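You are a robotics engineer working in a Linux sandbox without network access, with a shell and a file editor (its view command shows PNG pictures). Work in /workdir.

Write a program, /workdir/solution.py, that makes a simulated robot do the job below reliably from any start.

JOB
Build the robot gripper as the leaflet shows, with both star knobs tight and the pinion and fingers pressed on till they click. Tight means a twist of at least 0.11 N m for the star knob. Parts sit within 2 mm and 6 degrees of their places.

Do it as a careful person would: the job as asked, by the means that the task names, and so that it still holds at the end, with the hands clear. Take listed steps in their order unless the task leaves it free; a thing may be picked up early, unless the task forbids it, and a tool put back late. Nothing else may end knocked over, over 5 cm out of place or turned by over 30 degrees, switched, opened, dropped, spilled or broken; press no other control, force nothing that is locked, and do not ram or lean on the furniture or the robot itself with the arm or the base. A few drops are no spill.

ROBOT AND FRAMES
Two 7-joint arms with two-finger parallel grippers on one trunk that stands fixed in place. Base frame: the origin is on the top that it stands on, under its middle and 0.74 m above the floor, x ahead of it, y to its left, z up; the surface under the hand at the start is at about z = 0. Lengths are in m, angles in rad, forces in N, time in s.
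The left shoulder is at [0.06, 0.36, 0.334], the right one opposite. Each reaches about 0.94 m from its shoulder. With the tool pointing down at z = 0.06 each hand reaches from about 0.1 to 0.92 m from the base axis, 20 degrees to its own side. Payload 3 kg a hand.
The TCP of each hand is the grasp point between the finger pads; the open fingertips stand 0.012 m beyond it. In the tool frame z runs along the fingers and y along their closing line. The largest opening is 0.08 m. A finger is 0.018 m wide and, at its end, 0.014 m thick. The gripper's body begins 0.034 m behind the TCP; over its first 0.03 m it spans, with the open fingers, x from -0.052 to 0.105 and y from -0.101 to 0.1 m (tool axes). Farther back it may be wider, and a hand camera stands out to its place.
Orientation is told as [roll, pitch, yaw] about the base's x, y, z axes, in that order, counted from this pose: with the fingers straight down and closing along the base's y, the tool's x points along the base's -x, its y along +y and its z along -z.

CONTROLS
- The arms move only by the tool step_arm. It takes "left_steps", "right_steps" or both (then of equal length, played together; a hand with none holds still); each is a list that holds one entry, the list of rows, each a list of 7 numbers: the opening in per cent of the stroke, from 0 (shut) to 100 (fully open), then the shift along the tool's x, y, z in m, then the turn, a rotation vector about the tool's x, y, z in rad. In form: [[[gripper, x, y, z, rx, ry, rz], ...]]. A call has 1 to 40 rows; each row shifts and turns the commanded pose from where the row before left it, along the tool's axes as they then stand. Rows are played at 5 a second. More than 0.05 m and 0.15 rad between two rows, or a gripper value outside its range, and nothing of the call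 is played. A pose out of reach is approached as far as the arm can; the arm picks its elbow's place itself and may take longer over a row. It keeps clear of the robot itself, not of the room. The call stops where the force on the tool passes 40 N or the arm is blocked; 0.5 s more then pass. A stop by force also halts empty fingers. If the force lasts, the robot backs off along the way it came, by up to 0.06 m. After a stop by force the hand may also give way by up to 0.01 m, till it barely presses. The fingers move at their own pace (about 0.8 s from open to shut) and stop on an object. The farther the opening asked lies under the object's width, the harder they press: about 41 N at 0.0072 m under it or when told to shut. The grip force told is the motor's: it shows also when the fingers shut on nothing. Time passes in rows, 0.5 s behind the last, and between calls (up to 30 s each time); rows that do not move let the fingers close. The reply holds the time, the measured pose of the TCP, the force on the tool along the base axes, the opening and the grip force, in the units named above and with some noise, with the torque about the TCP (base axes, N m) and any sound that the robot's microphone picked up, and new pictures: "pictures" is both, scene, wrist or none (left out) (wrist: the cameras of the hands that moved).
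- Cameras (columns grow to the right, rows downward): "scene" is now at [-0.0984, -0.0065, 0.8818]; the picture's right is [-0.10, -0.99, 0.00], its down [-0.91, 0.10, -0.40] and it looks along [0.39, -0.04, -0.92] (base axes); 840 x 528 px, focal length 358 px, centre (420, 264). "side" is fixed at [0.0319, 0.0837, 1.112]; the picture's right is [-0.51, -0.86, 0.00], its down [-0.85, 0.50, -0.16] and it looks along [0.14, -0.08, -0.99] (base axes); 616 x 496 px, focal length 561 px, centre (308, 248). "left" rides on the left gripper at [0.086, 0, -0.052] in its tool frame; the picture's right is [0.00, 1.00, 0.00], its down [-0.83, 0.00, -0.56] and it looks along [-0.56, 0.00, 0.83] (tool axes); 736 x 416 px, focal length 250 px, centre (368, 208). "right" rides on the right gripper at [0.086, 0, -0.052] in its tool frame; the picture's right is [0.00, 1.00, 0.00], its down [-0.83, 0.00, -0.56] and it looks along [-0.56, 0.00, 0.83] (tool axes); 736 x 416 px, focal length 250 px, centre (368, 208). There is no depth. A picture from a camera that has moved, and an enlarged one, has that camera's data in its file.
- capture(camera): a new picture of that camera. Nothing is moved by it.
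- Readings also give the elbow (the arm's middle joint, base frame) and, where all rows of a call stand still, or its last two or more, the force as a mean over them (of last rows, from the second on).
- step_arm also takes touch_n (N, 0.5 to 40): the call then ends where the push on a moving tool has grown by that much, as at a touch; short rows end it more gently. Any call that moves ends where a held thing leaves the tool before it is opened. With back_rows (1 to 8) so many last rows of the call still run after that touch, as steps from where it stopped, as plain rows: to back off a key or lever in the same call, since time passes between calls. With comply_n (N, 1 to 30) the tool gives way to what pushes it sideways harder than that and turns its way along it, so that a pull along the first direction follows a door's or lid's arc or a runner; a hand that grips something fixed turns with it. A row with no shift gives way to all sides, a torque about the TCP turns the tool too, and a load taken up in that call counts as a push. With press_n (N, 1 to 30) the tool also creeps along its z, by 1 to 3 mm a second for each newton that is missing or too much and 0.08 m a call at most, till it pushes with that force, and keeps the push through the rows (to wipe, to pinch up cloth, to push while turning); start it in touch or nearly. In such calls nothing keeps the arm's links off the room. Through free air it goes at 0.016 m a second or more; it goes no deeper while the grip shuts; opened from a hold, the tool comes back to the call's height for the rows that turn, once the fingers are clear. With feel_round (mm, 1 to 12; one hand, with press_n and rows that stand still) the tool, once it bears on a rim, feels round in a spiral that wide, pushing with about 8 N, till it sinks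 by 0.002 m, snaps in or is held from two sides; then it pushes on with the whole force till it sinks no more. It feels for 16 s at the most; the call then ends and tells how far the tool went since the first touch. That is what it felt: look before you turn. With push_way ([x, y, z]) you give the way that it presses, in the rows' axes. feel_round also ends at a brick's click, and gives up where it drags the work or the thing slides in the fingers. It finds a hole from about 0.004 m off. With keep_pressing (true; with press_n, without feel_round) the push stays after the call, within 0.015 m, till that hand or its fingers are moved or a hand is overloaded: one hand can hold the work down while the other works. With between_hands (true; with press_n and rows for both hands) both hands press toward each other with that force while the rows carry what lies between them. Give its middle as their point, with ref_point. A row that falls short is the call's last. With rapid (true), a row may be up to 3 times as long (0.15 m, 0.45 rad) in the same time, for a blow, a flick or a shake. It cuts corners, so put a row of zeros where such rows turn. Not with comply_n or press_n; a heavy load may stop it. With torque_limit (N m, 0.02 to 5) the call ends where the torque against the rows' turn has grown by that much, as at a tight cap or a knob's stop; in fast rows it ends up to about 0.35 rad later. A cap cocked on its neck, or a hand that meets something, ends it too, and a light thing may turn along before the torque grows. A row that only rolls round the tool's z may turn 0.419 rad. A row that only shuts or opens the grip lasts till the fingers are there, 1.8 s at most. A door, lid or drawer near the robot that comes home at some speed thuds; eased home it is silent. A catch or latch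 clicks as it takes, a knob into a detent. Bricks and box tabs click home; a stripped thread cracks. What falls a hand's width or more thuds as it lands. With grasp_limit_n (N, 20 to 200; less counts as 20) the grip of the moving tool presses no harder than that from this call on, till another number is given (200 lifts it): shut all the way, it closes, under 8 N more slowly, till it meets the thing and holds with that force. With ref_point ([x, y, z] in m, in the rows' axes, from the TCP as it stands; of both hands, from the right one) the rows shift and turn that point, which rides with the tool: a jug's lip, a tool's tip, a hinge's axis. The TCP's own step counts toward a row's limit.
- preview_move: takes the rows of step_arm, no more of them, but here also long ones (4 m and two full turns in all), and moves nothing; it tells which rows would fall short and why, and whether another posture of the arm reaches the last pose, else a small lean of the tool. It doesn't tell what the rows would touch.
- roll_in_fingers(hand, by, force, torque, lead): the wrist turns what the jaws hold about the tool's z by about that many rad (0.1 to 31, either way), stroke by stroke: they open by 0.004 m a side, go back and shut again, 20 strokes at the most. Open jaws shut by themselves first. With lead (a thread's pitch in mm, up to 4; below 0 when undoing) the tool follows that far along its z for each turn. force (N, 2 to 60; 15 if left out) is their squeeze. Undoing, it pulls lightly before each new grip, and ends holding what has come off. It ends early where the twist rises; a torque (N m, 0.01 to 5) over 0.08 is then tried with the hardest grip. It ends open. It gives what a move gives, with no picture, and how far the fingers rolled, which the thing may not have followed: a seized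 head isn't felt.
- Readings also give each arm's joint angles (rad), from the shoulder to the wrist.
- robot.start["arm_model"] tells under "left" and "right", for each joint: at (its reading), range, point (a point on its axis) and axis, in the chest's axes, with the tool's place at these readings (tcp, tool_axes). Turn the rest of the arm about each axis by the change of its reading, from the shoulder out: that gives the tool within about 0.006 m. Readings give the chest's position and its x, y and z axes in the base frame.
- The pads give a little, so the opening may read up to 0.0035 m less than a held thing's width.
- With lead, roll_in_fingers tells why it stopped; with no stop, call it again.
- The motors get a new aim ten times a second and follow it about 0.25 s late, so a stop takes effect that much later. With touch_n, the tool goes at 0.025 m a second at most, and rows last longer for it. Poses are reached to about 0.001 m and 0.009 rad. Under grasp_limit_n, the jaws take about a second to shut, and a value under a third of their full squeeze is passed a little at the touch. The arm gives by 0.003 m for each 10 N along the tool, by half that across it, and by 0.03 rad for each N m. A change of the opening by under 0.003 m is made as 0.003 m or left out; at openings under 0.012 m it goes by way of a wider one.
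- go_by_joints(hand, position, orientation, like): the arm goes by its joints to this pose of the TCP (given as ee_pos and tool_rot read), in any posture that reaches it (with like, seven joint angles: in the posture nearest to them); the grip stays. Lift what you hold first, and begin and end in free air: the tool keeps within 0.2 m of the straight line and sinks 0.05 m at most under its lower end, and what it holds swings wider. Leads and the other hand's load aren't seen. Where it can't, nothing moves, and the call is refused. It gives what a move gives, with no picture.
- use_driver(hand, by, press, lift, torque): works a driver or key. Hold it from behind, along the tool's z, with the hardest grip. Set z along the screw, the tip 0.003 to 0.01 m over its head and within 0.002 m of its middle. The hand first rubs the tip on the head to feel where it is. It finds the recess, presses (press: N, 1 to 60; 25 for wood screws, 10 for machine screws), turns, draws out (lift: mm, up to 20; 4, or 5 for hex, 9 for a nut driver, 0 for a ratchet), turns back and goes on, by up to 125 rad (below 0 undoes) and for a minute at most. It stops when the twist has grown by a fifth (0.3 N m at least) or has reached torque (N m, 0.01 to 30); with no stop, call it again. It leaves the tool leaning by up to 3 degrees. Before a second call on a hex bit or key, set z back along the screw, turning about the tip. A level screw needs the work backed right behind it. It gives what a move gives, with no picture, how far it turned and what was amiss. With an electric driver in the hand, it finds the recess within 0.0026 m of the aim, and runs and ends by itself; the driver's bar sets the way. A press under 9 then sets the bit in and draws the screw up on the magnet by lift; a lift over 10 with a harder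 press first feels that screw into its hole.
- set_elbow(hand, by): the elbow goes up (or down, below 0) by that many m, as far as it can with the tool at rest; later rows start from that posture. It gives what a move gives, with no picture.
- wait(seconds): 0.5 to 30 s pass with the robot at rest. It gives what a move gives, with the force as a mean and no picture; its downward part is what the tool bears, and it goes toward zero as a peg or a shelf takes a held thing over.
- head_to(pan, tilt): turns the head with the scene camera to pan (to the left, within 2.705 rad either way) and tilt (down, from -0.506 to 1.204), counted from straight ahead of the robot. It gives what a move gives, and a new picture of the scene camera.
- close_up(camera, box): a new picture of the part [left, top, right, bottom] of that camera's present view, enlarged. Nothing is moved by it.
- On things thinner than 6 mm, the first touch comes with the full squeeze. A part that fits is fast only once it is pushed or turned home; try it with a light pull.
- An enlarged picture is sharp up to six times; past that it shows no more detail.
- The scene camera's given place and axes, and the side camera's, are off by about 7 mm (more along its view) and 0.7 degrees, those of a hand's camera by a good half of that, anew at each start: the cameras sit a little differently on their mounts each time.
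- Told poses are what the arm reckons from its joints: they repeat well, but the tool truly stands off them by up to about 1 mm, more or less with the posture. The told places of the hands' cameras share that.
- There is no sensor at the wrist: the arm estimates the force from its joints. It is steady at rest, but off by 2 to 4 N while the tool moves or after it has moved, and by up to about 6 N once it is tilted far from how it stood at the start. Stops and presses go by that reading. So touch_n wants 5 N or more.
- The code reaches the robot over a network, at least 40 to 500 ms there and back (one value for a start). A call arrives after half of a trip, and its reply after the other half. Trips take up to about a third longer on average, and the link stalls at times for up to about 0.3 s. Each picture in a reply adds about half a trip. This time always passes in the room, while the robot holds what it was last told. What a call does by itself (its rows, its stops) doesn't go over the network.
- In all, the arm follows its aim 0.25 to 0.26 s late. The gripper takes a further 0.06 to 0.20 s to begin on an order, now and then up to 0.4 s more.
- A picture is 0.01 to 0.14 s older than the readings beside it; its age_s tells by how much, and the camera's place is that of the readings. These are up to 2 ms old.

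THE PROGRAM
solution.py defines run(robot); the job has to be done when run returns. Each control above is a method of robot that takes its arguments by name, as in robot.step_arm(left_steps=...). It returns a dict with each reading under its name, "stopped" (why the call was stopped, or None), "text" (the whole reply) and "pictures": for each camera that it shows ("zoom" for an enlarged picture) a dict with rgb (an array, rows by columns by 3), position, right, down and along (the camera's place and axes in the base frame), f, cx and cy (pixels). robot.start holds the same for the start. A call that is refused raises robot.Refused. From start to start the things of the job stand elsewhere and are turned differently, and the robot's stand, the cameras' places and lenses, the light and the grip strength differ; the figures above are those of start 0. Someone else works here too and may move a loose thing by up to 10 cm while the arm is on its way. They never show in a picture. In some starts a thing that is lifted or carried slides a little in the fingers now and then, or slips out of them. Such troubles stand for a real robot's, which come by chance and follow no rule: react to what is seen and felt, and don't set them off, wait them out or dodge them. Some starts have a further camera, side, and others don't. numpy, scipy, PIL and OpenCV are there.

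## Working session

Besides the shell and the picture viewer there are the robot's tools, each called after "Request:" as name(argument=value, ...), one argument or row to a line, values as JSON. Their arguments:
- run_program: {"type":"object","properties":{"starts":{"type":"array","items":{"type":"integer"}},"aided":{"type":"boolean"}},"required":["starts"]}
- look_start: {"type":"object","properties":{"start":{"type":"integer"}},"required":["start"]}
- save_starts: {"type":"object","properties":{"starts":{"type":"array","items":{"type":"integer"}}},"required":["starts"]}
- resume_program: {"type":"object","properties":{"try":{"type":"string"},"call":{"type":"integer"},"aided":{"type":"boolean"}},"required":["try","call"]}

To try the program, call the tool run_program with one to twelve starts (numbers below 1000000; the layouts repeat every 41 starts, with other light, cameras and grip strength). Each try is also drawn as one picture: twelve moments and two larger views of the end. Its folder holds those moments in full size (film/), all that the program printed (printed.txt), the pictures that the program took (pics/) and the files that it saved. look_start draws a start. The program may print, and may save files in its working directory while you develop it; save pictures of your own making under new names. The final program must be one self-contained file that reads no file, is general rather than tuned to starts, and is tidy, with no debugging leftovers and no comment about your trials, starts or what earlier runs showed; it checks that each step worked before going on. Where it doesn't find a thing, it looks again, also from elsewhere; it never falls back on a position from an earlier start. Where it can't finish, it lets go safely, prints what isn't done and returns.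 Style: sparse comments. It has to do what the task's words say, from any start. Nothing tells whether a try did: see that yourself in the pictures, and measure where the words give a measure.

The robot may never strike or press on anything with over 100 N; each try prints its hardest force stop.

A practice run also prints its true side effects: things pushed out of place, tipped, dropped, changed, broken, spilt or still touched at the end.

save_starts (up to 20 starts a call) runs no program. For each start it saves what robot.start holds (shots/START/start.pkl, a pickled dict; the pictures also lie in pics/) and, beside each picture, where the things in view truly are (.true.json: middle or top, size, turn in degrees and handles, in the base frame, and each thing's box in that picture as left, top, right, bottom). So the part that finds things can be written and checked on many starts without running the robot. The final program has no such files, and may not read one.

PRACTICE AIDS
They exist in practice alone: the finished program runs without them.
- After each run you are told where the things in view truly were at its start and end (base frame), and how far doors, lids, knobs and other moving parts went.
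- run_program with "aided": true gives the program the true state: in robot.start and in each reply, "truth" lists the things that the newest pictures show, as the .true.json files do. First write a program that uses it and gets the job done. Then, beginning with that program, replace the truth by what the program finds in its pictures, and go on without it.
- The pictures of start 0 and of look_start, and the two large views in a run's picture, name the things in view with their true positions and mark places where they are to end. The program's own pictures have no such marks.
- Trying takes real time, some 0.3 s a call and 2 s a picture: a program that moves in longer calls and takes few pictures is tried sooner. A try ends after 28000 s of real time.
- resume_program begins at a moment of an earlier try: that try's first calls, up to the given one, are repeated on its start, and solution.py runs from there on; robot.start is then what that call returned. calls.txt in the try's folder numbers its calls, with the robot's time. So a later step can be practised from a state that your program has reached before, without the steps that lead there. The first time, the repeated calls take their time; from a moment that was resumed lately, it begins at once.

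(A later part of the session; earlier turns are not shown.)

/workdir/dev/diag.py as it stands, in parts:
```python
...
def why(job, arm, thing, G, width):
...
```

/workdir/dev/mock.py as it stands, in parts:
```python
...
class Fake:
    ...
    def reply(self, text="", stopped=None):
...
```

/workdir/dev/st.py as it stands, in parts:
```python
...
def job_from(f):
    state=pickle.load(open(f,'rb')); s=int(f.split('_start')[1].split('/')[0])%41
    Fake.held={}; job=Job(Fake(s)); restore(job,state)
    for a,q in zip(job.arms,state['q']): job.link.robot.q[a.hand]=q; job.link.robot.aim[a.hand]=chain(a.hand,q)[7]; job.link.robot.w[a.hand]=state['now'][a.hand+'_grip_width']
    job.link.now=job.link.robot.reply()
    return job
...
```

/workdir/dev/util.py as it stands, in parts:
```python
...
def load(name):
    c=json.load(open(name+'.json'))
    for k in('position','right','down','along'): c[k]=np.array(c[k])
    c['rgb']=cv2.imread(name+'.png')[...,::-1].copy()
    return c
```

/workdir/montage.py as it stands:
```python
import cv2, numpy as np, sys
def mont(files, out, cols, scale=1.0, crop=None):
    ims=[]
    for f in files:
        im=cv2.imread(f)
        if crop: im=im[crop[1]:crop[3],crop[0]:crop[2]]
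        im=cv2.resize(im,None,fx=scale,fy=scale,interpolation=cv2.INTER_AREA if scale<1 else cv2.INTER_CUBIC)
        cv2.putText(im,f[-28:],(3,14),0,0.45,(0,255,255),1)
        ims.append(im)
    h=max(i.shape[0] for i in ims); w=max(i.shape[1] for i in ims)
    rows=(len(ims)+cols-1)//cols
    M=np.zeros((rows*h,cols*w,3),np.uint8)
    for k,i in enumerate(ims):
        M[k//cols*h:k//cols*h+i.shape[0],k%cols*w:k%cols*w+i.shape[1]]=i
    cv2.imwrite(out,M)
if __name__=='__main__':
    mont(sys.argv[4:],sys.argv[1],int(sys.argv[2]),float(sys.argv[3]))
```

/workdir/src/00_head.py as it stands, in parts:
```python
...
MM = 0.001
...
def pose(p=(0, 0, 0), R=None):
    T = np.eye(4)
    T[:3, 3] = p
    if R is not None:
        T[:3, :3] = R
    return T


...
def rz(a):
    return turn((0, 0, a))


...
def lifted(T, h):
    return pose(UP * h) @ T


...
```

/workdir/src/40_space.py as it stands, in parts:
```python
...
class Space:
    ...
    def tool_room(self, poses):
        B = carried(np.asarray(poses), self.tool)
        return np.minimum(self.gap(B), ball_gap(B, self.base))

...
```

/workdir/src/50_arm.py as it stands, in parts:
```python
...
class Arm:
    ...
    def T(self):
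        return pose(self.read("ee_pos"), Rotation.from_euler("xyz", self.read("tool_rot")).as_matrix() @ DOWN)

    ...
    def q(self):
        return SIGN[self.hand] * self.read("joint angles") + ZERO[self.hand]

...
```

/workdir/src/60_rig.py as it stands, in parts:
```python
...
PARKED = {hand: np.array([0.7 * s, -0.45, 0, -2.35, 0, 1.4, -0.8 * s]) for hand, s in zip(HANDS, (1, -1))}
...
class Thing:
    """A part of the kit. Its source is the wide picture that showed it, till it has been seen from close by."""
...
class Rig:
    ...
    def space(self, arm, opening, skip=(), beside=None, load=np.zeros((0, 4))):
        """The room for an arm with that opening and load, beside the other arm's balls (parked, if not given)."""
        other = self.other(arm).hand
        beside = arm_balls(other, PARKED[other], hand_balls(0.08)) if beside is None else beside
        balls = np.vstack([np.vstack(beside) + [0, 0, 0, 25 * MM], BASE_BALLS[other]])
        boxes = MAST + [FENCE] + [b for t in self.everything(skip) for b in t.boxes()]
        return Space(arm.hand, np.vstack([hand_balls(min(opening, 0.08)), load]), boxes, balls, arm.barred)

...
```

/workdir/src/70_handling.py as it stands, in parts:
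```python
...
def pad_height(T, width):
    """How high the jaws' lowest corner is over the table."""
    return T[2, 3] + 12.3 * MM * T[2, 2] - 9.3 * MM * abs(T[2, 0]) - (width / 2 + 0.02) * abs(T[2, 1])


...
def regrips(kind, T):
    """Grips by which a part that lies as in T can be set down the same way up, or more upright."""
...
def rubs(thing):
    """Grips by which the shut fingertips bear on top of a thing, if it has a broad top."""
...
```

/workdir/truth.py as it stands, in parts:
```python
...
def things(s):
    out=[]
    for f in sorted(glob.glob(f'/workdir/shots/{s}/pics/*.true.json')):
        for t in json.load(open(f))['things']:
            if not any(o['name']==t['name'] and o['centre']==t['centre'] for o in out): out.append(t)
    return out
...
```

```bash
cd /workdir && cat > dev/lg.sh <<'EOF'
#!/bin/bash
awk -v a=$2 -v b=$3 '{n=substr($1,2)+0} n>=a && n<=b' /workdir/runs/$1/log.txt | grep -v "stops so far: [0-9]*, the hardest at [0-9]* N$" | cut -c1-${4:-200}
EOF
chmod +x dev/lg.sh; grep -n "##\|TROUBLE" runs/034_start75/log.txt | cut -c1-160 | head -30; ls runs/034_start75 | head -80 | tr '\n' ' '
```

```text
1:[0 t0] ## finding the kit
98:[53 t126] ## fitting a servo
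120:[71 t164] ## fitting a pinion
130:[80 t189] TROUBLE Trouble("the jaws didn't get hold of the pinion") 
137:[86 t198] TROUBLE Lost("the pinion isn't where it was") 
162:[110 t248] TROUBLE Lost('no hand gets to the pinion') 
169:[120 t257] TROUBLE Lost('no hand gets to the pinion') 
173:[127 t268] TROUBLE Lost('no hand gets to the pinion') 
178:[134 t278] TROUBLE Lost('no hand gets to the pinion') 
182:[141 t290] TROUBLE Lost('no hand gets to the pinion') 
186:[148 t300] TROUBLE Lost('no hand gets to the pinion') 
190:[155 t311] TROUBLE Lost('no hand gets to the pinion') 
194:[162 t322] TROUBLE Lost('no hand gets to the pinion') 
198:[169 t332] TROUBLE Lost('no hand gets to the pinion') 
202:[176 t342] TROUBLE Lost('no hand gets to the pinion') 
206:[183 t352] TROUBLE Lost('no hand gets to the pinion') 
210:[190 t363] TROUBLE Lost('no hand gets to the pinion') 
c0000_kit.state c0053_servo.state c0071_pinion.state c0080_trouble.state c0086_trouble.state c0110_trouble.state c0120_trouble.state c0127_trouble.state c0134_trouble.state c0141_trouble.state c0148_trouble.state c0155_trouble.state c0162_trouble.state c0169_trouble.state c0176_trouble.state c0183_trouble.state c0190_trouble.state calls.txt film film.png log.txt pics printed.txt s0021_see_body.jpg s0021_see_body.pkl s0028_see_body.jpg s0028_see_body.pkl s0031_see_body.jpg s0031_see_body.pkl s0033_low_body.jpg s0033_low_body.pkl s0035_shut_body.jpg s0035_shut_body.pkl s0046_see_body.jpg s0046_see_body.pkl s0053_see_body.jpg s0053_see_body.pkl s0056_see_servo.jpg s0056_see_servo.pkl s0058_low_servo.jpg s0058_low_servo.pkl s0060_shut_servo.jpg s0060_shut_servo.pkl s0063_see_body.jpg s0063_see_body.pkl s0065_held_servo.jpg s0065_held_servo.pkl s0066_near_servo.jpg s0066_near_servo.pkl s0071_member_servo.jpg s0071_member_servo.pkl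 s0071_see_body.jpg s0071_see_body.pkl s0077_see_pinion.jpg s0077_see_pinion.pkl s0079_low_pinion.jpg s0079_low_pinion.pkl s0086_see_pinion.jpg s0086_see_pinion.pkl s0100_see_rack.jpg s0100_see_rack.pkl s0102_low_rack.jpg s0102_low_rack.pkl s0104_shut_rack.jpg s0104_shut_rack.pkl solution.py 
```

```bash
cd /workdir && cat dev/st.py dev/diag.py dev/lib.py dev/tr.py; cat dev/mock.py
```

```text
from diag import *
src=open('/workdir/dev/hooks.py').read()
exec(src[src.index('def restore'):src.index('STATE = None')])
def job_from(f):
    state=pickle.load(open(f,'rb')); s=int(f.split('_start')[1].split('/')[0])%41
    Fake.held={}; job=Job(Fake(s)); restore(job,state)
    for a,q in zip(job.arms,state['q']): job.link.robot.q[a.hand]=q; job.link.robot.aim[a.hand]=chain(a.hand,q)[7]; job.link.robot.w[a.hand]=state['now'][a.hand+'_grip_width']
    job.link.now=job.link.robot.reply()
    return job
def plan_picture(job,out,s=None):
    k=900; im=np.full((int(0.9*k),int(1.6*k),3),255,np.uint8)
    px=lambda P: np.c_[(0.75-P[:,1])*k,(0.75-P[:,0])*k].astype(np.int32)
    def poly(boxes,col,name=None):
        for T,h in boxes:
            C=put(T,np.array(list(itertools.product(*[(-a,a) for a in h]))))
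            cv2.polylines(im,[cv2.convexHull(px(C))],True,col,1)
        if name: cv2.putText(im,name,tuple(px(C[:1])[0].tolist()),0,0.4,col,1)
    poly(MAST,(0,0,0))
    for h in HANDS:
        for b in BASE_BALLS[h]: cv2.circle(im,tuple(px(b[None,:3])[0].tolist()),int(b[3]*k),(150,150,150),1)
    for t in job.everything(): poly(t.boxes(),(0,0,255) if t.kind=='clutter' else (255,0,0) if t in job.bulky else (0,130,0),t.kind+(f"{t.size[2]*1000:.0f}" if t.kind=='clutter' else f"{t.merit:.1f}" if getattr(t,'merit',1)<1 else ''))
    cv2.imwrite(out,im)
def explain(job,kind):
    for t in job.loose(kind):
        for a in job.arms:
            print(kind,np.round(t.middle,3),a.hand,[why(job,a,t,lifted(G,max(MM-pad_height(G,g.width),0)),g.width) for g in FITS[kind].grips for k in range(0,SPINS.get(kind,1),max(SPINS.get(kind,1)//6,1)) for G in [t.T@at(yaw=2*PI*k/SPINS.get(kind,1))@g.T]])
            from collections import Counter
            print('   regrips',Counter(why(job,a,t,lifted(G,max(MM-pad_height(G,g.width),0)),g.width) for g in regrips(kind,t.T) for k in range(SPINS.get(kind,1) if kind=='cover' else 1) for G in [t.T@at(yaw=PI*k)@g.T]).most_common(8))
if __name__=='__main__':
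    job=job_from(sys.argv[1]); plan_picture(job,sys.argv[3] if len(sys.argv)>3 else '/workdir/v/p.png'); explain(job,sys.argv[2])
from mock import *
import mock
def why(job, arm, thing, G, width):
    sp = job.space(arm, width + 0.012, [thing])
    path = [pose(UP * RISE * k) @ G for k in np.linspace(1, 0, 6)]
    room = sp.tool_room(path).min()
    if room <= MM:
        B = carried(np.array(path), sp.tool)
        best = min([(float((clearance(t.boxes(), B[..., :3]) - B[..., 3]).min()), t.kind) for t in job.everything([thing])]
                   + [(float((clearance(MAST, B[..., :3]) - B[..., 3]).min()), "mast"), (float(ball_gap(B, sp.base).min()), "ownbase"), (float(ball_gap(B, sp.balls).min()), "otherarm"), (float((B[..., 2] - B[..., 3]).min() + 0.002), "floor")])
        return f"{best[1]}{best[0]*1000:.0f}"
    f = [postures(arm.hand, T, margin=0.05) for T in (path[0], path[-1])]
    if not all(len(x) for x in f): return "reach"
    if not sp.stance([path[0], path[-1]]): return f"armroom{sp.arm_room(f[1]).max()*1000:.0f}"
    return "OK"
def make(s):
    Fake.held = {}; job = Job(Fake(s)); populate(job, s)
    for a in job.arms: job.link.robot.q[a.hand] = PARKED[a.hand].copy()
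    job.link.now = job.link.robot.reply(); job.find_body()
    return job
if __name__ == "__main__":
    for s in map(int, sys.argv[1:]):
        job = make(s)
        for t in job.things:
            if t.kind == "body" or not t.upright: continue
            res = {a.hand[0]: [why(job, a, t, lifted(G, max(MM - pad_height(G, g.width), 0)), g.width) for g in FITS[t.kind].grips[:4 if t.kind=="tip" else 1 if t.kind in SPINS else 2] for k in range(0, SPINS.get(t.kind, 1), 2 if SPINS.get(t.kind,1) > 8 else 1) for G in [t.T @ at(yaw=2 * PI * k / SPINS.get(t.kind, 1)) @ g.T]] for a in job.arms}
            if not all("OK" in r for r in res.values()): print(s, t.kind, np.round(t.middle[:2], 2), {k: ("OK" if "OK" in v else sorted(set(v))[:4]) for k, v in res.items()})
import glob, sys
sys.path.insert(0,'/workdir/dev')
for _f in sorted(glob.glob('/workdir/src/[0-9]*.py')):
    exec(compile(open(_f).read(),_f,'exec'))
from util import load
def draw(view, items, scale=1.0, flip=True, others=None):
    im=cv2.resize(view.rgb[...,::-1].copy(),None,fx=scale,fy=scale,interpolation=cv2.INTER_CUBIC)
    for k,(shape,T) in enumerate(items):
        oth=[o for o in items if o[1] is not T] if others is None else others
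        idx,uv,n,w=view.edges(shape,T,margin=0)
        for p in (uv+0.5)*scale-0.5:
            cv2.circle(im,(int(round(p[0]*16)),int(round(p[1]*16))),14,[(0,255,0),(255,0,255),(255,255,0),(0,255,255)][k%4],-1,cv2.LINE_AA,4)
    return im[::-1,::-1].copy() if flip else im
def sheet(ims,cols,out):
    h=max(i.shape[0] for i in ims); w=max(i.shape[1] for i in ims)
    M=np.zeros(((len(ims)+cols-1)//cols*h,cols*w,3),np.uint8)
    for k,i in enumerate(ims): M[k//cols*h:k//cols*h+i.shape[0],k%cols*w:k%cols*w+i.shape[1]]=i
    cv2.imwrite(out,M)
np.set_printoptions(precision=3,suppress=True,linewidth=160)
def note(*a): print(*a)
def snap(*a,**k): pass
import pickle, json
def snapview(path):
    """View from a snap's pkl + the raw picture (found by camera pose)."""
    d=pickle.load(open(path,'rb')); import os
    for f in glob.glob(os.path.dirname(path)+'/pics/*.json'):
        if f.endswith('true.json'): continue
        c=json.load(open(f))
        if abs(c['f']-d['f'])<0.06 and dist(c['position'],d['told'][:3,3])<1.5e-4 and abs(c['cx']-0.5-d['c'][0])<0.6 and abs(c['cy']-0.5-d['c'][1])<0.6:
            v=View(load(f[:-5]),offset(d['told'],d['T']),d['tool']); return v,d['poses']
VERBOSE=False
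def mm(x): return np.round(np.asarray(x) * 1000, 1)
def say(*a): print(*a)
def trace(*a): pass
from lib import *
sys.path.insert(0,'/workdir')
from truth import things, start
NAMES = {"gripper body": "body", "servo": "servo", "slotted cover": "cover", "toothed rack": "rack", "spacer": "spacer",
         "finger tip": "tip", "pinion": "pinion", "star knob": "knob", "gripper finger": "finger"}
def true_parts(s):
    out=[]
    for t in things(s%41):
        c, yaw = np.array(t["centre"]), math.radians(t["yaw"])
        if t["name"] in NAMES:
            kind = NAMES[t["name"]]; R = rz(yaw)
            if kind == "finger" and t["tilt"] > 45: R = rz(yaw) @ turn((0, math.radians(t["tilt"]), 0))
            T = pose(c - R @ SHAPES[kind].middle, R)
            if t["tilt"] < 5: T[2, 3] = 0.012 * (kind == "cover")
            out.append((kind,T))
    return out
"""Kinematic mock: vision returns the belief, the arms follow by IK. usage: mock.py [-v] layouts..."""
import sys, time, os
os.environ["OMP_NUM_THREADS"] = os.environ["OPENBLAS_NUM_THREADS"] = "1"
sys.path.insert(0, '/workdir/dev')
import lib
from tr import true_parts, things, start, NAMES
g = vars(lib)
globals().update({k: v for k, v in g.items() if not k.startswith('__')})
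V = '-v' in sys.argv
EV = []
def ev(*a):
    line = " ".join(map(str, a))
    if line not in EV[-3:]: EV.append(line)
    if V: print(*a)
g['note'] = (lambda *a: print("   ", *a) if not str(a[0]).startswith(("   rows", "   swing")) else None) if V else (lambda *a: None)
g['say'] = ev
g['_S'] = {"truth": []}
g['dump'] = lambda *a: None
g['resumed'] = lambda job, tasks: tasks
g['checkpoint'] = lambda job, name, left: ev("##", name) if V else None
g['print'] = ev


class Fake:
    class Refused(Exception): pass
    def __init__(self, s):
        st = start(s); self.pictures = st["pictures"]
        self.q = {h: SIGN[h] * np.array(st[h + "_joint angles"]) + ZERO[h] for h in HANDS}
        self.w = {h: 0.08 for h in HANDS}; self.expect = 0; self.t = 0; self.n = 0; self.short = 0
        self.aim = {h: chain(h, self.q[h])[7] for h in HANDS}
        self.start = dict(self.reply(), pictures=self.pictures)
    def reply(self, text="", stopped=None):
        self.n += 1
        if self.n > 1500: raise SystemError("too many calls")
        r = dict(text=text, stopped=stopped, time=self.t)
        for h in HANDS:
            T = chain(h, self.q[h])[7]
            r.update({h + "_ee_pos": T[:3, 3], h + "_tool_rot": Rotation.from_matrix(T[:3, :3] @ DOWN).as_euler("xyz"), h + "_grip_width": self.w[h],
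                      h + "_joint angles": (self.q[h] - ZERO[h]) * SIGN[h], h + "_contact_force": np.zeros(3)})
        return r
    def ik(self, h, T):
        q = self.q[h]
        f = postures(h, T, q7=np.clip(q[6] + np.linspace(-0.5, 0.5, 101), -2.85, 2.85), margin=0.0)
        if not len(f): return None
        b = f[np.linalg.norm(f - q, axis=1).argmin()]
        return b if dist(b, q) < 0.7 or apart(h, b, q) < 0.06 else None
    def step_arm(self, left_steps=None, right_steps=None, **o):
        h = "left" if left_steps else "right"; rows = (left_steps or right_steps)[0]
        assert 1 <= len(rows) <= 40
        short = False
        for r in rows:
            assert 0 <= r[0] <= 100 and dist(r[1:4]) <= 0.05 and dist(r[4:]) <= (0.419 if dist(r[1:6]) < 1e-9 else 0.15), r
            self.aim[h] = nudge(self.aim[h], np.array(r[1:]))
            q = self.ik(h, self.aim[h]) if dist(r[1:6]) > 1e-9 else self.q[h] + np.eye(7)[6] * r[6]
            if q is not None and abs(q[6]) > 2.87: q = None
            if q is None: short = True; self.short += 1; V and ev("  SHORT", h, np.round(self.aim[h][:3, 3], 3), np.round(self.q[h], 2))
            else: self.q[h] = q
            self.w[h] = r[0] * 0.0008 if r[0] > 0 else self.w[h] if self.w[h] <= self.expect + 1e-6 or self.held.get(h) else self.expect
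            self.held[h] = r[0] == 0
            self.t += max(0.2, dist(r[1:4]) / 0.025 * ("touch_n" in o))
        self.t += 0.8
        if short: self.aim[h] = chain(h, self.q[h])[7]
        return self.reply(("heard: snap" if "press_n" in o else "") + ("\nout of reach" if short else ""))
    held = {}
    def go_by_joints(self, hand, position, orientation, like):
        q = SIGN[hand] * np.array(like) + ZERO[hand]
        self.t += 1.5 + np.abs(q - self.q[hand]).max() * 1.0
        self.q[hand] = q; self.aim[hand] = chain(hand, q)[7]
        return self.reply()
    def roll_in_fingers(self, hand, by, **o):
        self.t += 3 * by; self.w[hand] = 0.027; self.held[hand] = False; self.rolls = getattr(self, "rolls", 0) + 1
        self.q[hand] = self.q[hand] + np.eye(7)[6] * by; self.aim[hand] = chain(hand, self.q[hand])[7]
        return self.reply("rose to the torque" if self.rolls % 4 == 0 or o["force"] > 20 else "")


class Blind:
    def __init__(self, tool): self.screens, self.tool = [], tool
def look(self, *a, **k): self.link.robot.t += 0.5; self.link.robot.n += 1; return Blind(self.T)
Arm.look = look
_shut = Arm.shut
def shut(self, width): self.link.robot.expect = width; return _shut(self, width)
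Arm.shut = shut
g['triangulate'] = lambda steep, low, shape, T, spin: (T, 1.0)
g['slide'] = lambda view, shape, T, *a, **k: (T, 1.0)
g['hand_eye'] = lambda views, shape, T: (np.zeros(6), T)
Job.glance = lambda *a, **k: None
Job.has_slid = lambda *a: False
Job.painted = lambda *a: True
def measure(self, view, n, ranges):
    kind, S = self.body.members[n]
    return (lifted(S, -1.0 * MM) if kind == "knob" and S[2, 3] > 0.0535 else S), 1.0
Job.measure = measure
def identify(self, arm, thing):
    thing.source, thing.merit = None, 1.0
    return arm.look()
Job.identify = identify
def search(self, kind, near=None): raise SystemError("search " + kind)
Job.search = search
Job.take_off = lambda *a: None
def survey(self):
    self.things, self.bulky, self.clutter = [], [], [Clutter(at(600), (0.44, 2.4, 0.29))]
    v = View(start(LAYOUT)['pictures']['scene'])
    self.walls = [Clutter(pose((far_edge(v, colours(v, table_tone(v))) + 0.23, 0, 0)), (0.5, 3, 1.2))]
    for arm in self.arms: arm.glide(pose((-0.04, 0, max(0.36 - arm.T[2, 3], 0))) @ arm.T)
    for arm in self.arms: self.park(arm)
    self.clutter = []
    populate(self, LAYOUT)
def populate(self, s):
    for kind, T in true_parts(s):
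        self.things.append(Thing(kind, grounded(SHAPES[kind], T, RESTS[kind][0][2, 3]), 0.6, object()))
    for t in things(s):
        c, yaw = np.array(t["centre"]), math.radians(t["yaw"])
        if t["name"] == "leaflet":
            a = wrap(yaw + PI / 2, PI); self.bulky.append(Bulky("leaflet", (*(c[:2] - 0.0965 * np.array([math.cos(a), math.sin(a)])), a)))
        elif "carton of" in t["name"]: self.bulky.append(Bulky("carton", (*c[:2], wrap(yaw, PI / 2))))
        elif t["name"] not in NAMES and t["foot_top_z"][1] > 0:
            self.clutter.append(Clutter(pose((*c[:2], 0), rz(yaw)), (*t["size"][:2], t["foot_top_z"][1])))
    ev("missing", [k for k, n in (("body",1),("servo",1),("pinion",1),("rack",2),("spacer",2),("cover",1),("knob",2),("finger",2),("tip",2)) if len(self.loose(k)) < n]) if len(self.things) < 14 else None
Job.survey = survey
_shift = Job.shift
def shift(self, thing, prospect):
    before = thing.T; t0 = time.process_time()
    r = _shift(self, thing, prospect)
    ev("shift", thing.kind, r, "up" if thing.T[2, 2] > before[2, 2] + 0.3 else "", np.round(thing.T[:2, 3], 2), f"{time.process_time() - t0:.0f}s")
    return r
Job.shift = shift

if __name__ == "__main__":
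    for LAYOUT in [int(a) for a in sys.argv[1:] if a.isdigit()]:
        EV.clear(); Fake.held = {}; robot = Fake(LAYOUT); t0 = time.process_time()
        try: lib.run(robot)
        except SystemError as e: ev("ABORT", e)
        print(f"L{LAYOUT} calls {robot.n} t {robot.t:.0f} short {robot.short} cpu {time.process_time() - t0:.0f} |", " | ".join(e[:150] for e in EV[:30]) if not V else "", flush=True)
```

```bash
cd /workdir && dev/lg.sh 034_start75 71 121 220; cd dev && python st.py ../runs/034_start75/c0071_pinion.state pinion /workdir/v/p1.png && python st.py ../runs/034_start75/c0120_trouble.state pinion /workdir/v/p2.png; cd .. && python montage.py v/m.png 2 1.0 runs/034_start75/s0077_see_pinion.jpg runs/034_start75/s0079_low_pinion.jpg runs/034_start75/s0086_see_pinion.jpg
```

```text
[71 t164] identify body left [np.float64(0.78)] [ 0.2  0.1 -0.1] up [0. 0. 1.] z 0.0
[71 t164]   member servo 0.5 [-0.1 -0.1 -0.1  0.   0.   6.2]
[71 t164] ## fitting a pinion
[71 t164]   shift pinion 24 160 5 [np.float64(3.3), np.float64(3.3), np.float64(2.5), np.float64(2.7), np.float64(2.5)]
[72 t170]    rows 2 miss [ 0.1  0.2  0.2  1.3 -0.9 -0.6] F [ 0.2 -0.9 -0.2] w 0.0376
[73 t173]    swing left [-0.03 -0.14 -0.11 -2.43  0.04  2.04 -0.53] miss 0.023 1.0 
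[74 t175]    swing left [ 0.7  -0.45  0.   -2.35  0.    1.4  -0.8 ] miss 0.028 0.9 
[75 t178]    swing right [ 0.08  0.05  0.3  -2.33  0.12  2.22  0.23] miss 0.136 1.0 
[76 t181]    swing right [ 0.84  0.54  0.63 -2.31  0.26  3.05 -0.35] miss 0.06 0.8 
[77 t181] identify pinion right [np.float64(0.45), np.float64(0.71)] [ 1.7 -1.6 -0.2] up [0. 0. 1.] z -0.2
[78 t187]    rows 13 miss [ 0.8  0.1  0.  -5.1  2.3 -2.4] F [-2.6  0.4 -0.6] w 0.0376
[80 t189]    rows 2 miss [ 0.8  0.1 -0.1 -5.1  2.3 -2.4] F [-2.6  0.3 -0.7] w 0.0
[80 t189] TROUBLE Trouble("the jaws didn't get hold of the pinion") 
[81 t191]    rows 2 miss [0. 0. 0. 0. 0. 0.] F [-2.5  0.4 -0.7] w 0.0079
[82 t192]    rows 3 miss [-0.2  0.4 -0.7  4.8 -2.   1.8] F [-1.1 -1.3 -2. ] w 0.0079
[83 t192]   shift pinion 24 162 5 [np.float64(1.9), np.float64(1.7), np.float64(2.1), np.float64(1.9), np.float64(2.3)]
[84 t197]    rows 2 miss [-0.   0.2 -0.3  4.8 -2.   1.8] F [-1.  -1.8 -2.2] w 0.038
[85 t198]    swing right [ 0.84  0.54  0.63 -2.31  0.26  3.05 -0.35] miss 0.091 0.3 
[86 t198] identify pinion right [0.0] [0. 0. 0.] up [0. 0. 1.] z 0.0
[86 t198] TROUBLE Lost("the pinion isn't where it was") 
[86 t198] search pinion [0.1   0.212 0.   ]
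[87 t202]    swing right [ 0.05  0.05  0.32 -2.33  0.08  2.23  0.26] miss 0.062 0.8 
[88 t205]    swing right [-0.7  -0.45  0.   -2.35  0.    1.4   0.8 ] miss 0.023 0.5 
[90 t206]   seen pinion 0.76 [0.141 0.281 0.004] up [0. 0. 1.] 13
[95 t206]   shift pinion 24 0 0 []
[95 t206]   shift rack 516 127 10 [np.float64(1.8), np.float64(2.0), np.float64(2.0), np.float64(2.1), np.float64(2.1)]
[96 t222]    rows 2 miss [ 0.2 -0.1  0.4  0.3 -1.  -2.3] F [-1.6 -0.1 -1.7] w 0.025
[97 t224]    swing right [ 0.08  0.02  0.24 -2.27 -0.02  2.2   0.53] miss 0.086 0.4 
[98 t226]    swing right [ 0.83  0.49  0.51 -2.19 -0.03  3.    0.25] miss 0.024 0.7 
[99 t228]    swing right [ 0.89  0.6   0.43 -2.17 -0.05  3.1   0.25] miss 0.033 0.2 
[100 t228] identify rack right [np.float64(0.58), np.float64(0.45)] [-1.4  5.5  0.3] up [0. 0. 1.] z -0.2
[101 t233]    rows 13 miss [ 0.3 -0.1  0.4 -2.5  2.3 -1.1] F [-1.  -0.9 -0.5] w 0.025
[102 t233]   low 0.46 [ 0.7 -2.9  0.   0.   0.  -0.1] joint [-0.1  0.2 -0.2  0.   0.   0.8]
[103 t235]    rows 2 miss [ 0.1 -0.   0.1 -1.7  1.3  0.7] F [-0.8 -0.8 -0.3] w 0.0128
[104 t235]   shut rack 0.0128 0.45 [ 1.3 -0.   0.   0.   0.   2.6] hold [ 1.5  0.1 -0.1 -2.2 -2.9  3.3]
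[105 t237]    rows 3 miss [ 0.2  0.7 -0.2 -2.5  3.3 -1.1] F [-2.1 -0.4 -0.9] w 0.0128
[106 t238]    swing right [ 0.72  0.72  0.37 -1.92  0.02  2.96  0.15] miss 0.025 0.4 
[107 t242]    rows 12 miss [-0.2  0.2 -0.1  1.4 -0.5  2.2] F [-2.2  0.   0. ] w 0.0128
[108 t245]       > step_arm {'touch_n': 6} stopped in row 10 (right hand): the force on the tool changed by as much as was asked; the commanded pose now lies on the row's line, as far along as the tool got
[108 t245]    rows 11 miss [-2.3 -0.3 -4.1  4.2 -4.5 -0.5] F [-0.7 -1.1 -0.1] w 0.0128
[108 t245]   put rack [-1.4 -0.3 -2.3  4.2 -4.5 -0.5] height 2.6 [-0.7 -1.1 -0.1]
[109 t246]    rows 2 miss [ 0.7 -0.1 -0.6 -0.   7.  -0. ] F [-1.8 -0.7 -1.6] w 0.0257
[110 t248]    rows 3 miss [-0.3  0.5 -0.1  0.   0.   0. ] F [-1. -1. -1.] w 0.0257
[110 t248]   shift pinion 24 0 0 []
[110 t248] TROUBLE Lost('no hand gets to the pinion') 
[110 t248] search pinion [0.141 0.281 0.   ]
[111 t252]    swing right [ 0.5  0.1  0.  -2.3  0.   2.4  0.8] miss 0.005 0.6 
[112 t254]    swing right [-0.1  -0.18  0.   -2.33  0.    1.9   0.8 ] miss 0.029 0.3 
[113 t256]    swing right [-0.7  -0.45  0.   -2.35  0.    1.4   0.8 ] miss 0.021 0.7 
[115 t257]   seen pinion 0.76 [0.141 0.281 0.004] up [0. 0. 1.] 13
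[120 t257]   shift pinion 24 0 0 []
[120 t257] TROUBLE Lost('no hand gets to the pinion') 
[120 t257] search pinion [0.141 0.281 0.   ]
pinion [0.098 0.213 0.004] left ['ownbase-57', 'ownbase-20', 'ownbase-13', 'ownbase-23', 'ownbase-57', 'ownbase-21', 'ownbase-68', 'ownbase-24']
   regrips [('ownbase-54', 4), ('ownbase-49', 3), ('ownbase-51', 3), ('ownbase-57', 2), ('ownbase-68', 2), ('ownbase-56', 2), ('ownbase-52', 2), ('ownbase-50', 2)]
pinion [0.098 0.213 0.004] right ['otherarm-57', 'otherarm-20', 'otherarm-13', 'otherarm-23', 'otherarm-57', 'otherarm-21', 'otherarm-68', 'otherarm-24']
   regrips [('otherarm-54', 4), ('otherarm-49', 3), ('otherarm-51', 3), ('otherarm-57', 2), ('otherarm-68', 2), ('otherarm-56', 2), ('otherarm-52', 2), ('otherarm-50', 2)]
```

View /workdir/v/m.png

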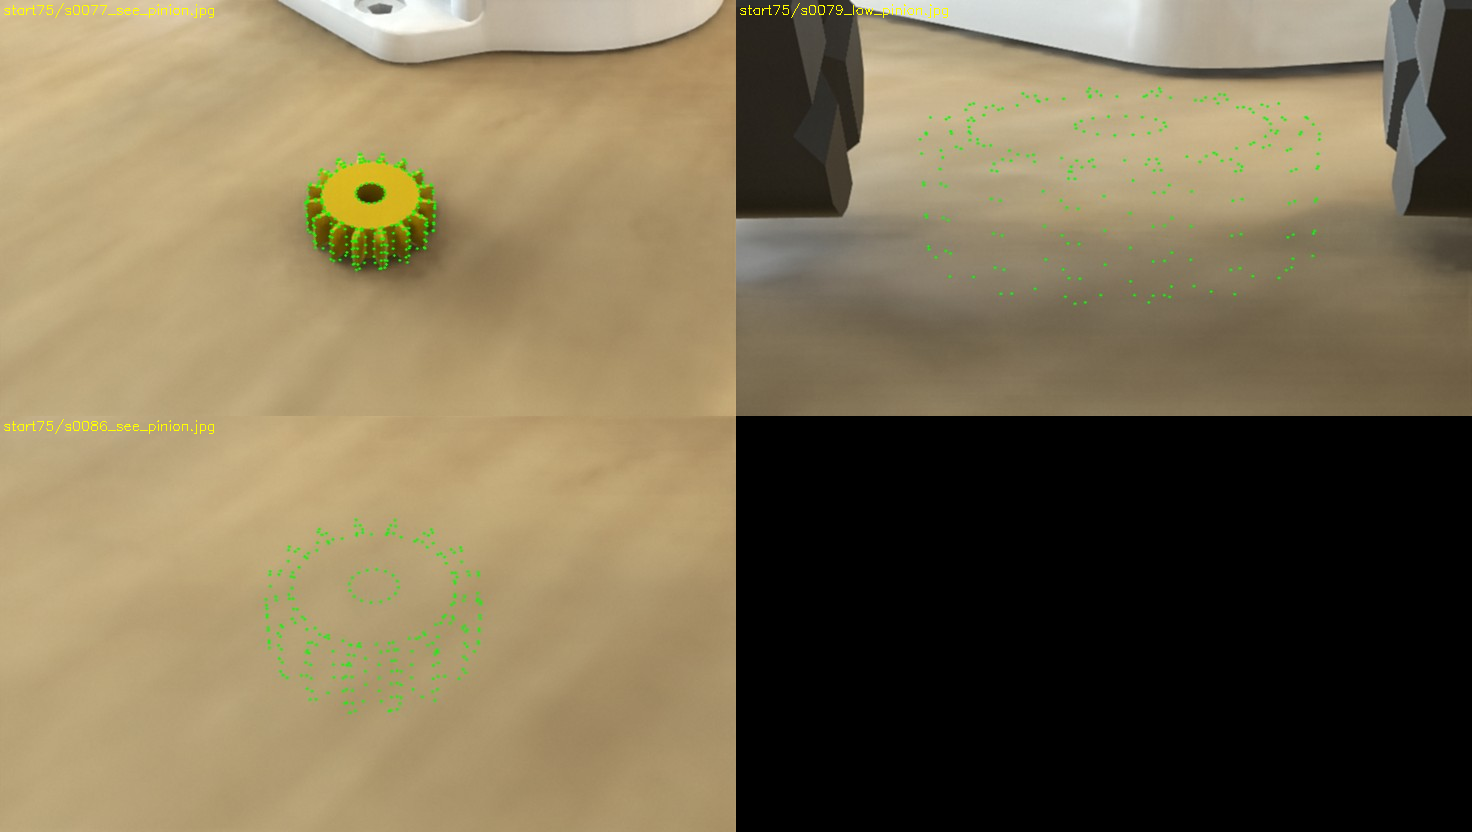

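View /workdir/v/p2.png

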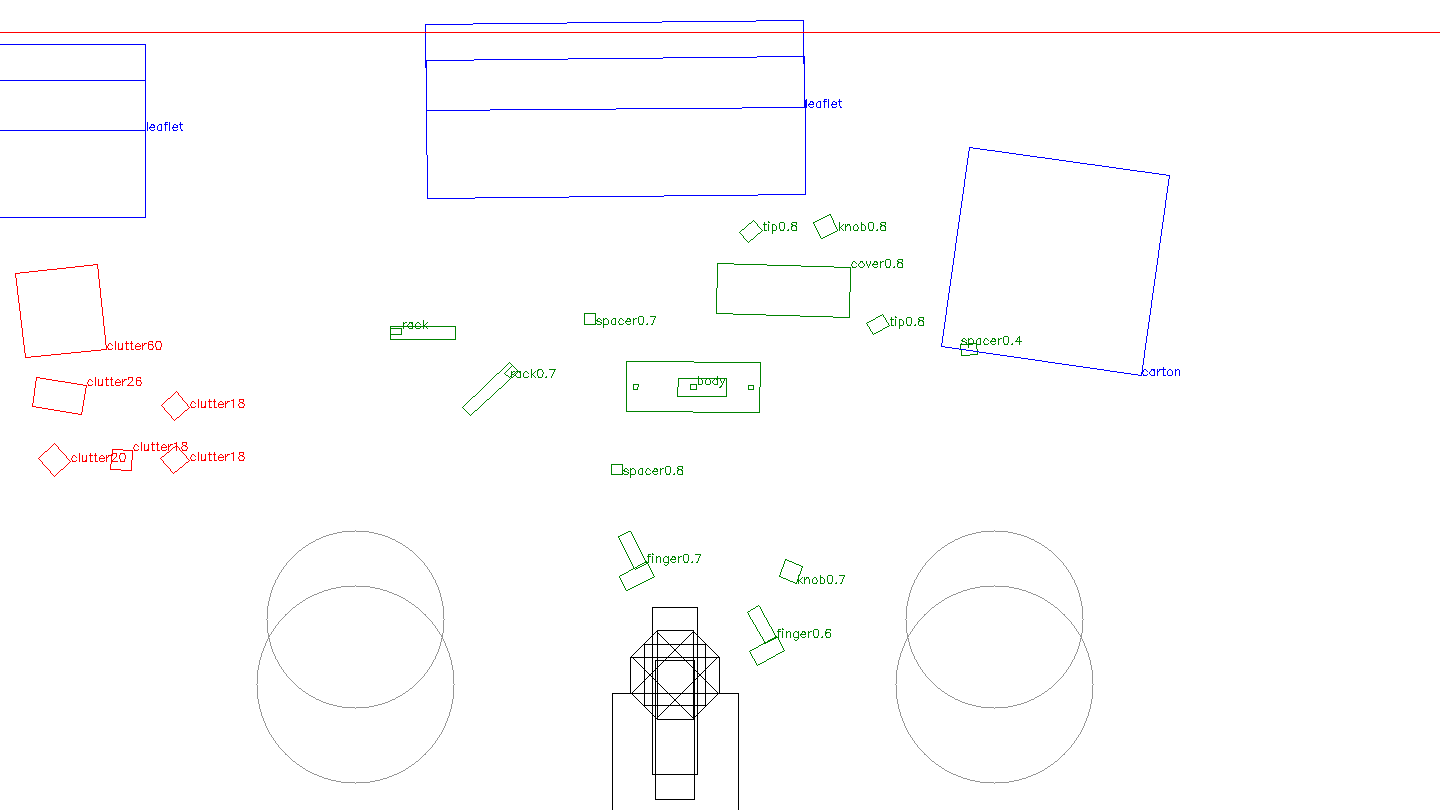

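```bash
cd /workdir && python - <<'EOF'
import pickle,glob,json
for f in sorted(glob.glob('runs/034_start75/c*.state'))[:6]:
    s=pickle.load(open(f,'rb'))
    print(f,[ (t['centre'],t.get('tilt')) for t in s['truth'] if t['name']=='pinion'])
for f in sorted(glob.glob('runs/034_start75/pics/*.true.json')):
    d=json.load(open(f))
    d=d if isinstance(d,list) else d.get('things',d)
    p=[t['centre'] for t in d if t['name']=='pinion']
    if p: print(f.split('/')[-1],p)
EOF
ls runs/034_start75/pics | head -50 | tr '\n' ' '; sed -n 74,92p runs/034_start75/calls.txt | cut -c1-200
```

```text
runs/034_start75/c0000_kit.state []
runs/034_start75/c0053_servo.state [([0.1, 0.211, 0.004], 0)]
runs/034_start75/c0071_pinion.state [([0.1, 0.211, 0.004], 0)]
runs/034_start75/c0080_trouble.state [([0.141, 0.28, 0.004], 0)]
runs/034_start75/c0086_trouble.state [([0.141, 0.28, 0.004], 0)]
runs/034_start75/c0110_trouble.state [([0.141, 0.28, 0.004], 0)]
000_left.json 000_left.png 000_right.json 000_right.png 000_scene.json 000_scene.png 000_side.json 000_side.png 001_scene.json 001_scene.png 008_scene.json 008_scene.png 009_left.json 009_left.png 010_right.json 010_right.png 011_zoom.json 011_zoom.png 013_zoom.json 013_zoom.png 015_zoom.json 015_zoom.png 016_zoom.json 016_zoom.png 018_zoom.json 018_zoom.png 019_zoom.json 019_zoom.png 020_zoom.json 020_zoom.png 022_zoom.json 022_zoom.png 023_zoom.json 023_zoom.png 028_zoom.json 028_zoom.png 030_zoom.json 030_zoom.png 033_zoom.json 033_zoom.png 036_zoom.json 036_zoom.png 037_zoom.json 037_zoom.png 042_zoom.json 042_zoom.png 045_zoom.json 045_zoom.png 047_zoom.json 047_zoom.png 74 175.0 s go_by_joints
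75 178.1 s go_by_joints
76 181.3 s go_by_joints
77 181.6 s close_up
78 187.1 s step_arm
79 187.5 s close_up
80 189.4 s step_arm
81 190.9 s step_arm
82 192.3 s step_arm
83 192.7 s capture
84 197.3 s step_arm
85 198.4 s go_by_joints
86 198.7 s close_up
87 202.1 s go_by_joints
88 205.1 s go_by_joints
89 206.4 s head_to
90 207.3 s close_up
91 209.8 s close_up
92 210.4 s close_up
```

```bash
cd /workdir/dev && cat > t48.py <<'EOF'
from st import *
from collections import Counter
job=job_from('../runs/034_start75/c0120_trouble.state')
for a in job.arms: job.link.robot.q[a.hand]=PARKED[a.hand].copy()
job.link.now=job.link.robot.reply()
t=Thing('pinion',pose((0.141,0.28,0),rz(0.2)),0.76); job.things.append(t)
for a in job.arms:
    print(a.hand,Counter(why(job,a,t,lifted(G,max(MM-pad_height(G,g.width),0)),g.width-0.012) for g in rubs(t) for G in [t.T@g.T]).most_common(12))
    sp=job.space(a,0.0,[t])
    r=sp.tool_room([t.T@g.T for g in rubs(t)]); print(np.sort(r)[::-1][:10]); g=rubs(t)[r.argmax()]; print(t.T@g.T)
    print(sorted({round(g.cost,2) for g in regrips('pinion',t.T)}))
EOF
python t48.py; grep -n "BASE_BALLS\|base" ../dev/t2[0-9].py ../dev/t3[0-9].py ../dev/x[0-9].py | head -20
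```

```text
left [('ownbase-103', 6), ('floor-23', 5), ('ownbase-48', 4), ('ownbase-77', 4), ('ownbase-76', 4), ('ownbase-98', 4), ('ownbase-100', 4), ('ownbase-82', 4), ('ownbase-38', 3), ('ownbase-96', 3), ('ownbase-58', 3), ('ownbase-73', 3)]
[-0.005 -0.006 -0.006 -0.008 -0.009 -0.01  -0.01  -0.011 -0.011 -0.011]
[[ 0.542 -0.707 -0.455  0.142]
 [-0.542 -0.707  0.455  0.279]
 [-0.643  0.    -0.766  0.023]
 [ 0.     0.     0.     1.   ]]
[np.float64(0.06), np.float64(0.32), np.float64(0.49), np.float64(0.58), np.float64(0.67), np.float64(0.74), np.float64(0.76), np.float64(1.08), np.float64(1.89)]
right [('otherarm-103', 6), ('floor-23', 5), ('otherarm-48', 4), ('otherarm-77', 4), ('otherarm-76', 4), ('otherarm-98', 4), ('otherarm-100', 4), ('otherarm-82', 4), ('otherarm-38', 3), ('otherarm-96', 3), ('otherarm-58', 3), ('otherarm-73', 3)]
[-0.005 -0.005 -0.005 -0.005 -0.005 -0.005 -0.005 -0.005 -0.005 -0.005]
[[-0.766 -0.     0.643  0.14 ]
 [-0.     1.    -0.     0.28 ]
 [-0.643  0.    -0.766  0.023]
 [ 0.     0.     0.     1.   ]]
[np.float64(0.06), np.float64(0.32), np.float64(0.49), np.float64(0.58), np.float64(0.67), np.float64(0.74), np.float64(0.76), np.float64(1.08), np.float64(1.89)]
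../dev/t30.py:18:    print(h,'tool',mm(x[:3]),'base',mm(x[3:]),'rms',mm(r.std(0)))
../dev/t33.py:9:            out.append((float(ball_gap(B, carried(pose(FOOT[o]), BASE_BALLS))), f"L{k+1}-obase"))
../dev/t33.py:12:            out.append((float(ball_gap(B, carried(pose(FOOT[a.hand]), BASE_BALLS))), f"L{k+1}-base"))
../dev/t34.py:13:    else: g = [float(ball_gap(B, carried(pose(C), BASE_BALLS))) for B in (H, L7)]
../dev/t37.py:8:        if k > 1: out += [(float(ball_gap(B, carried(pose(FOOT[h]), BASE_BALLS))), f"{k+1}-base{h[0]}") for h in HANDS]
```

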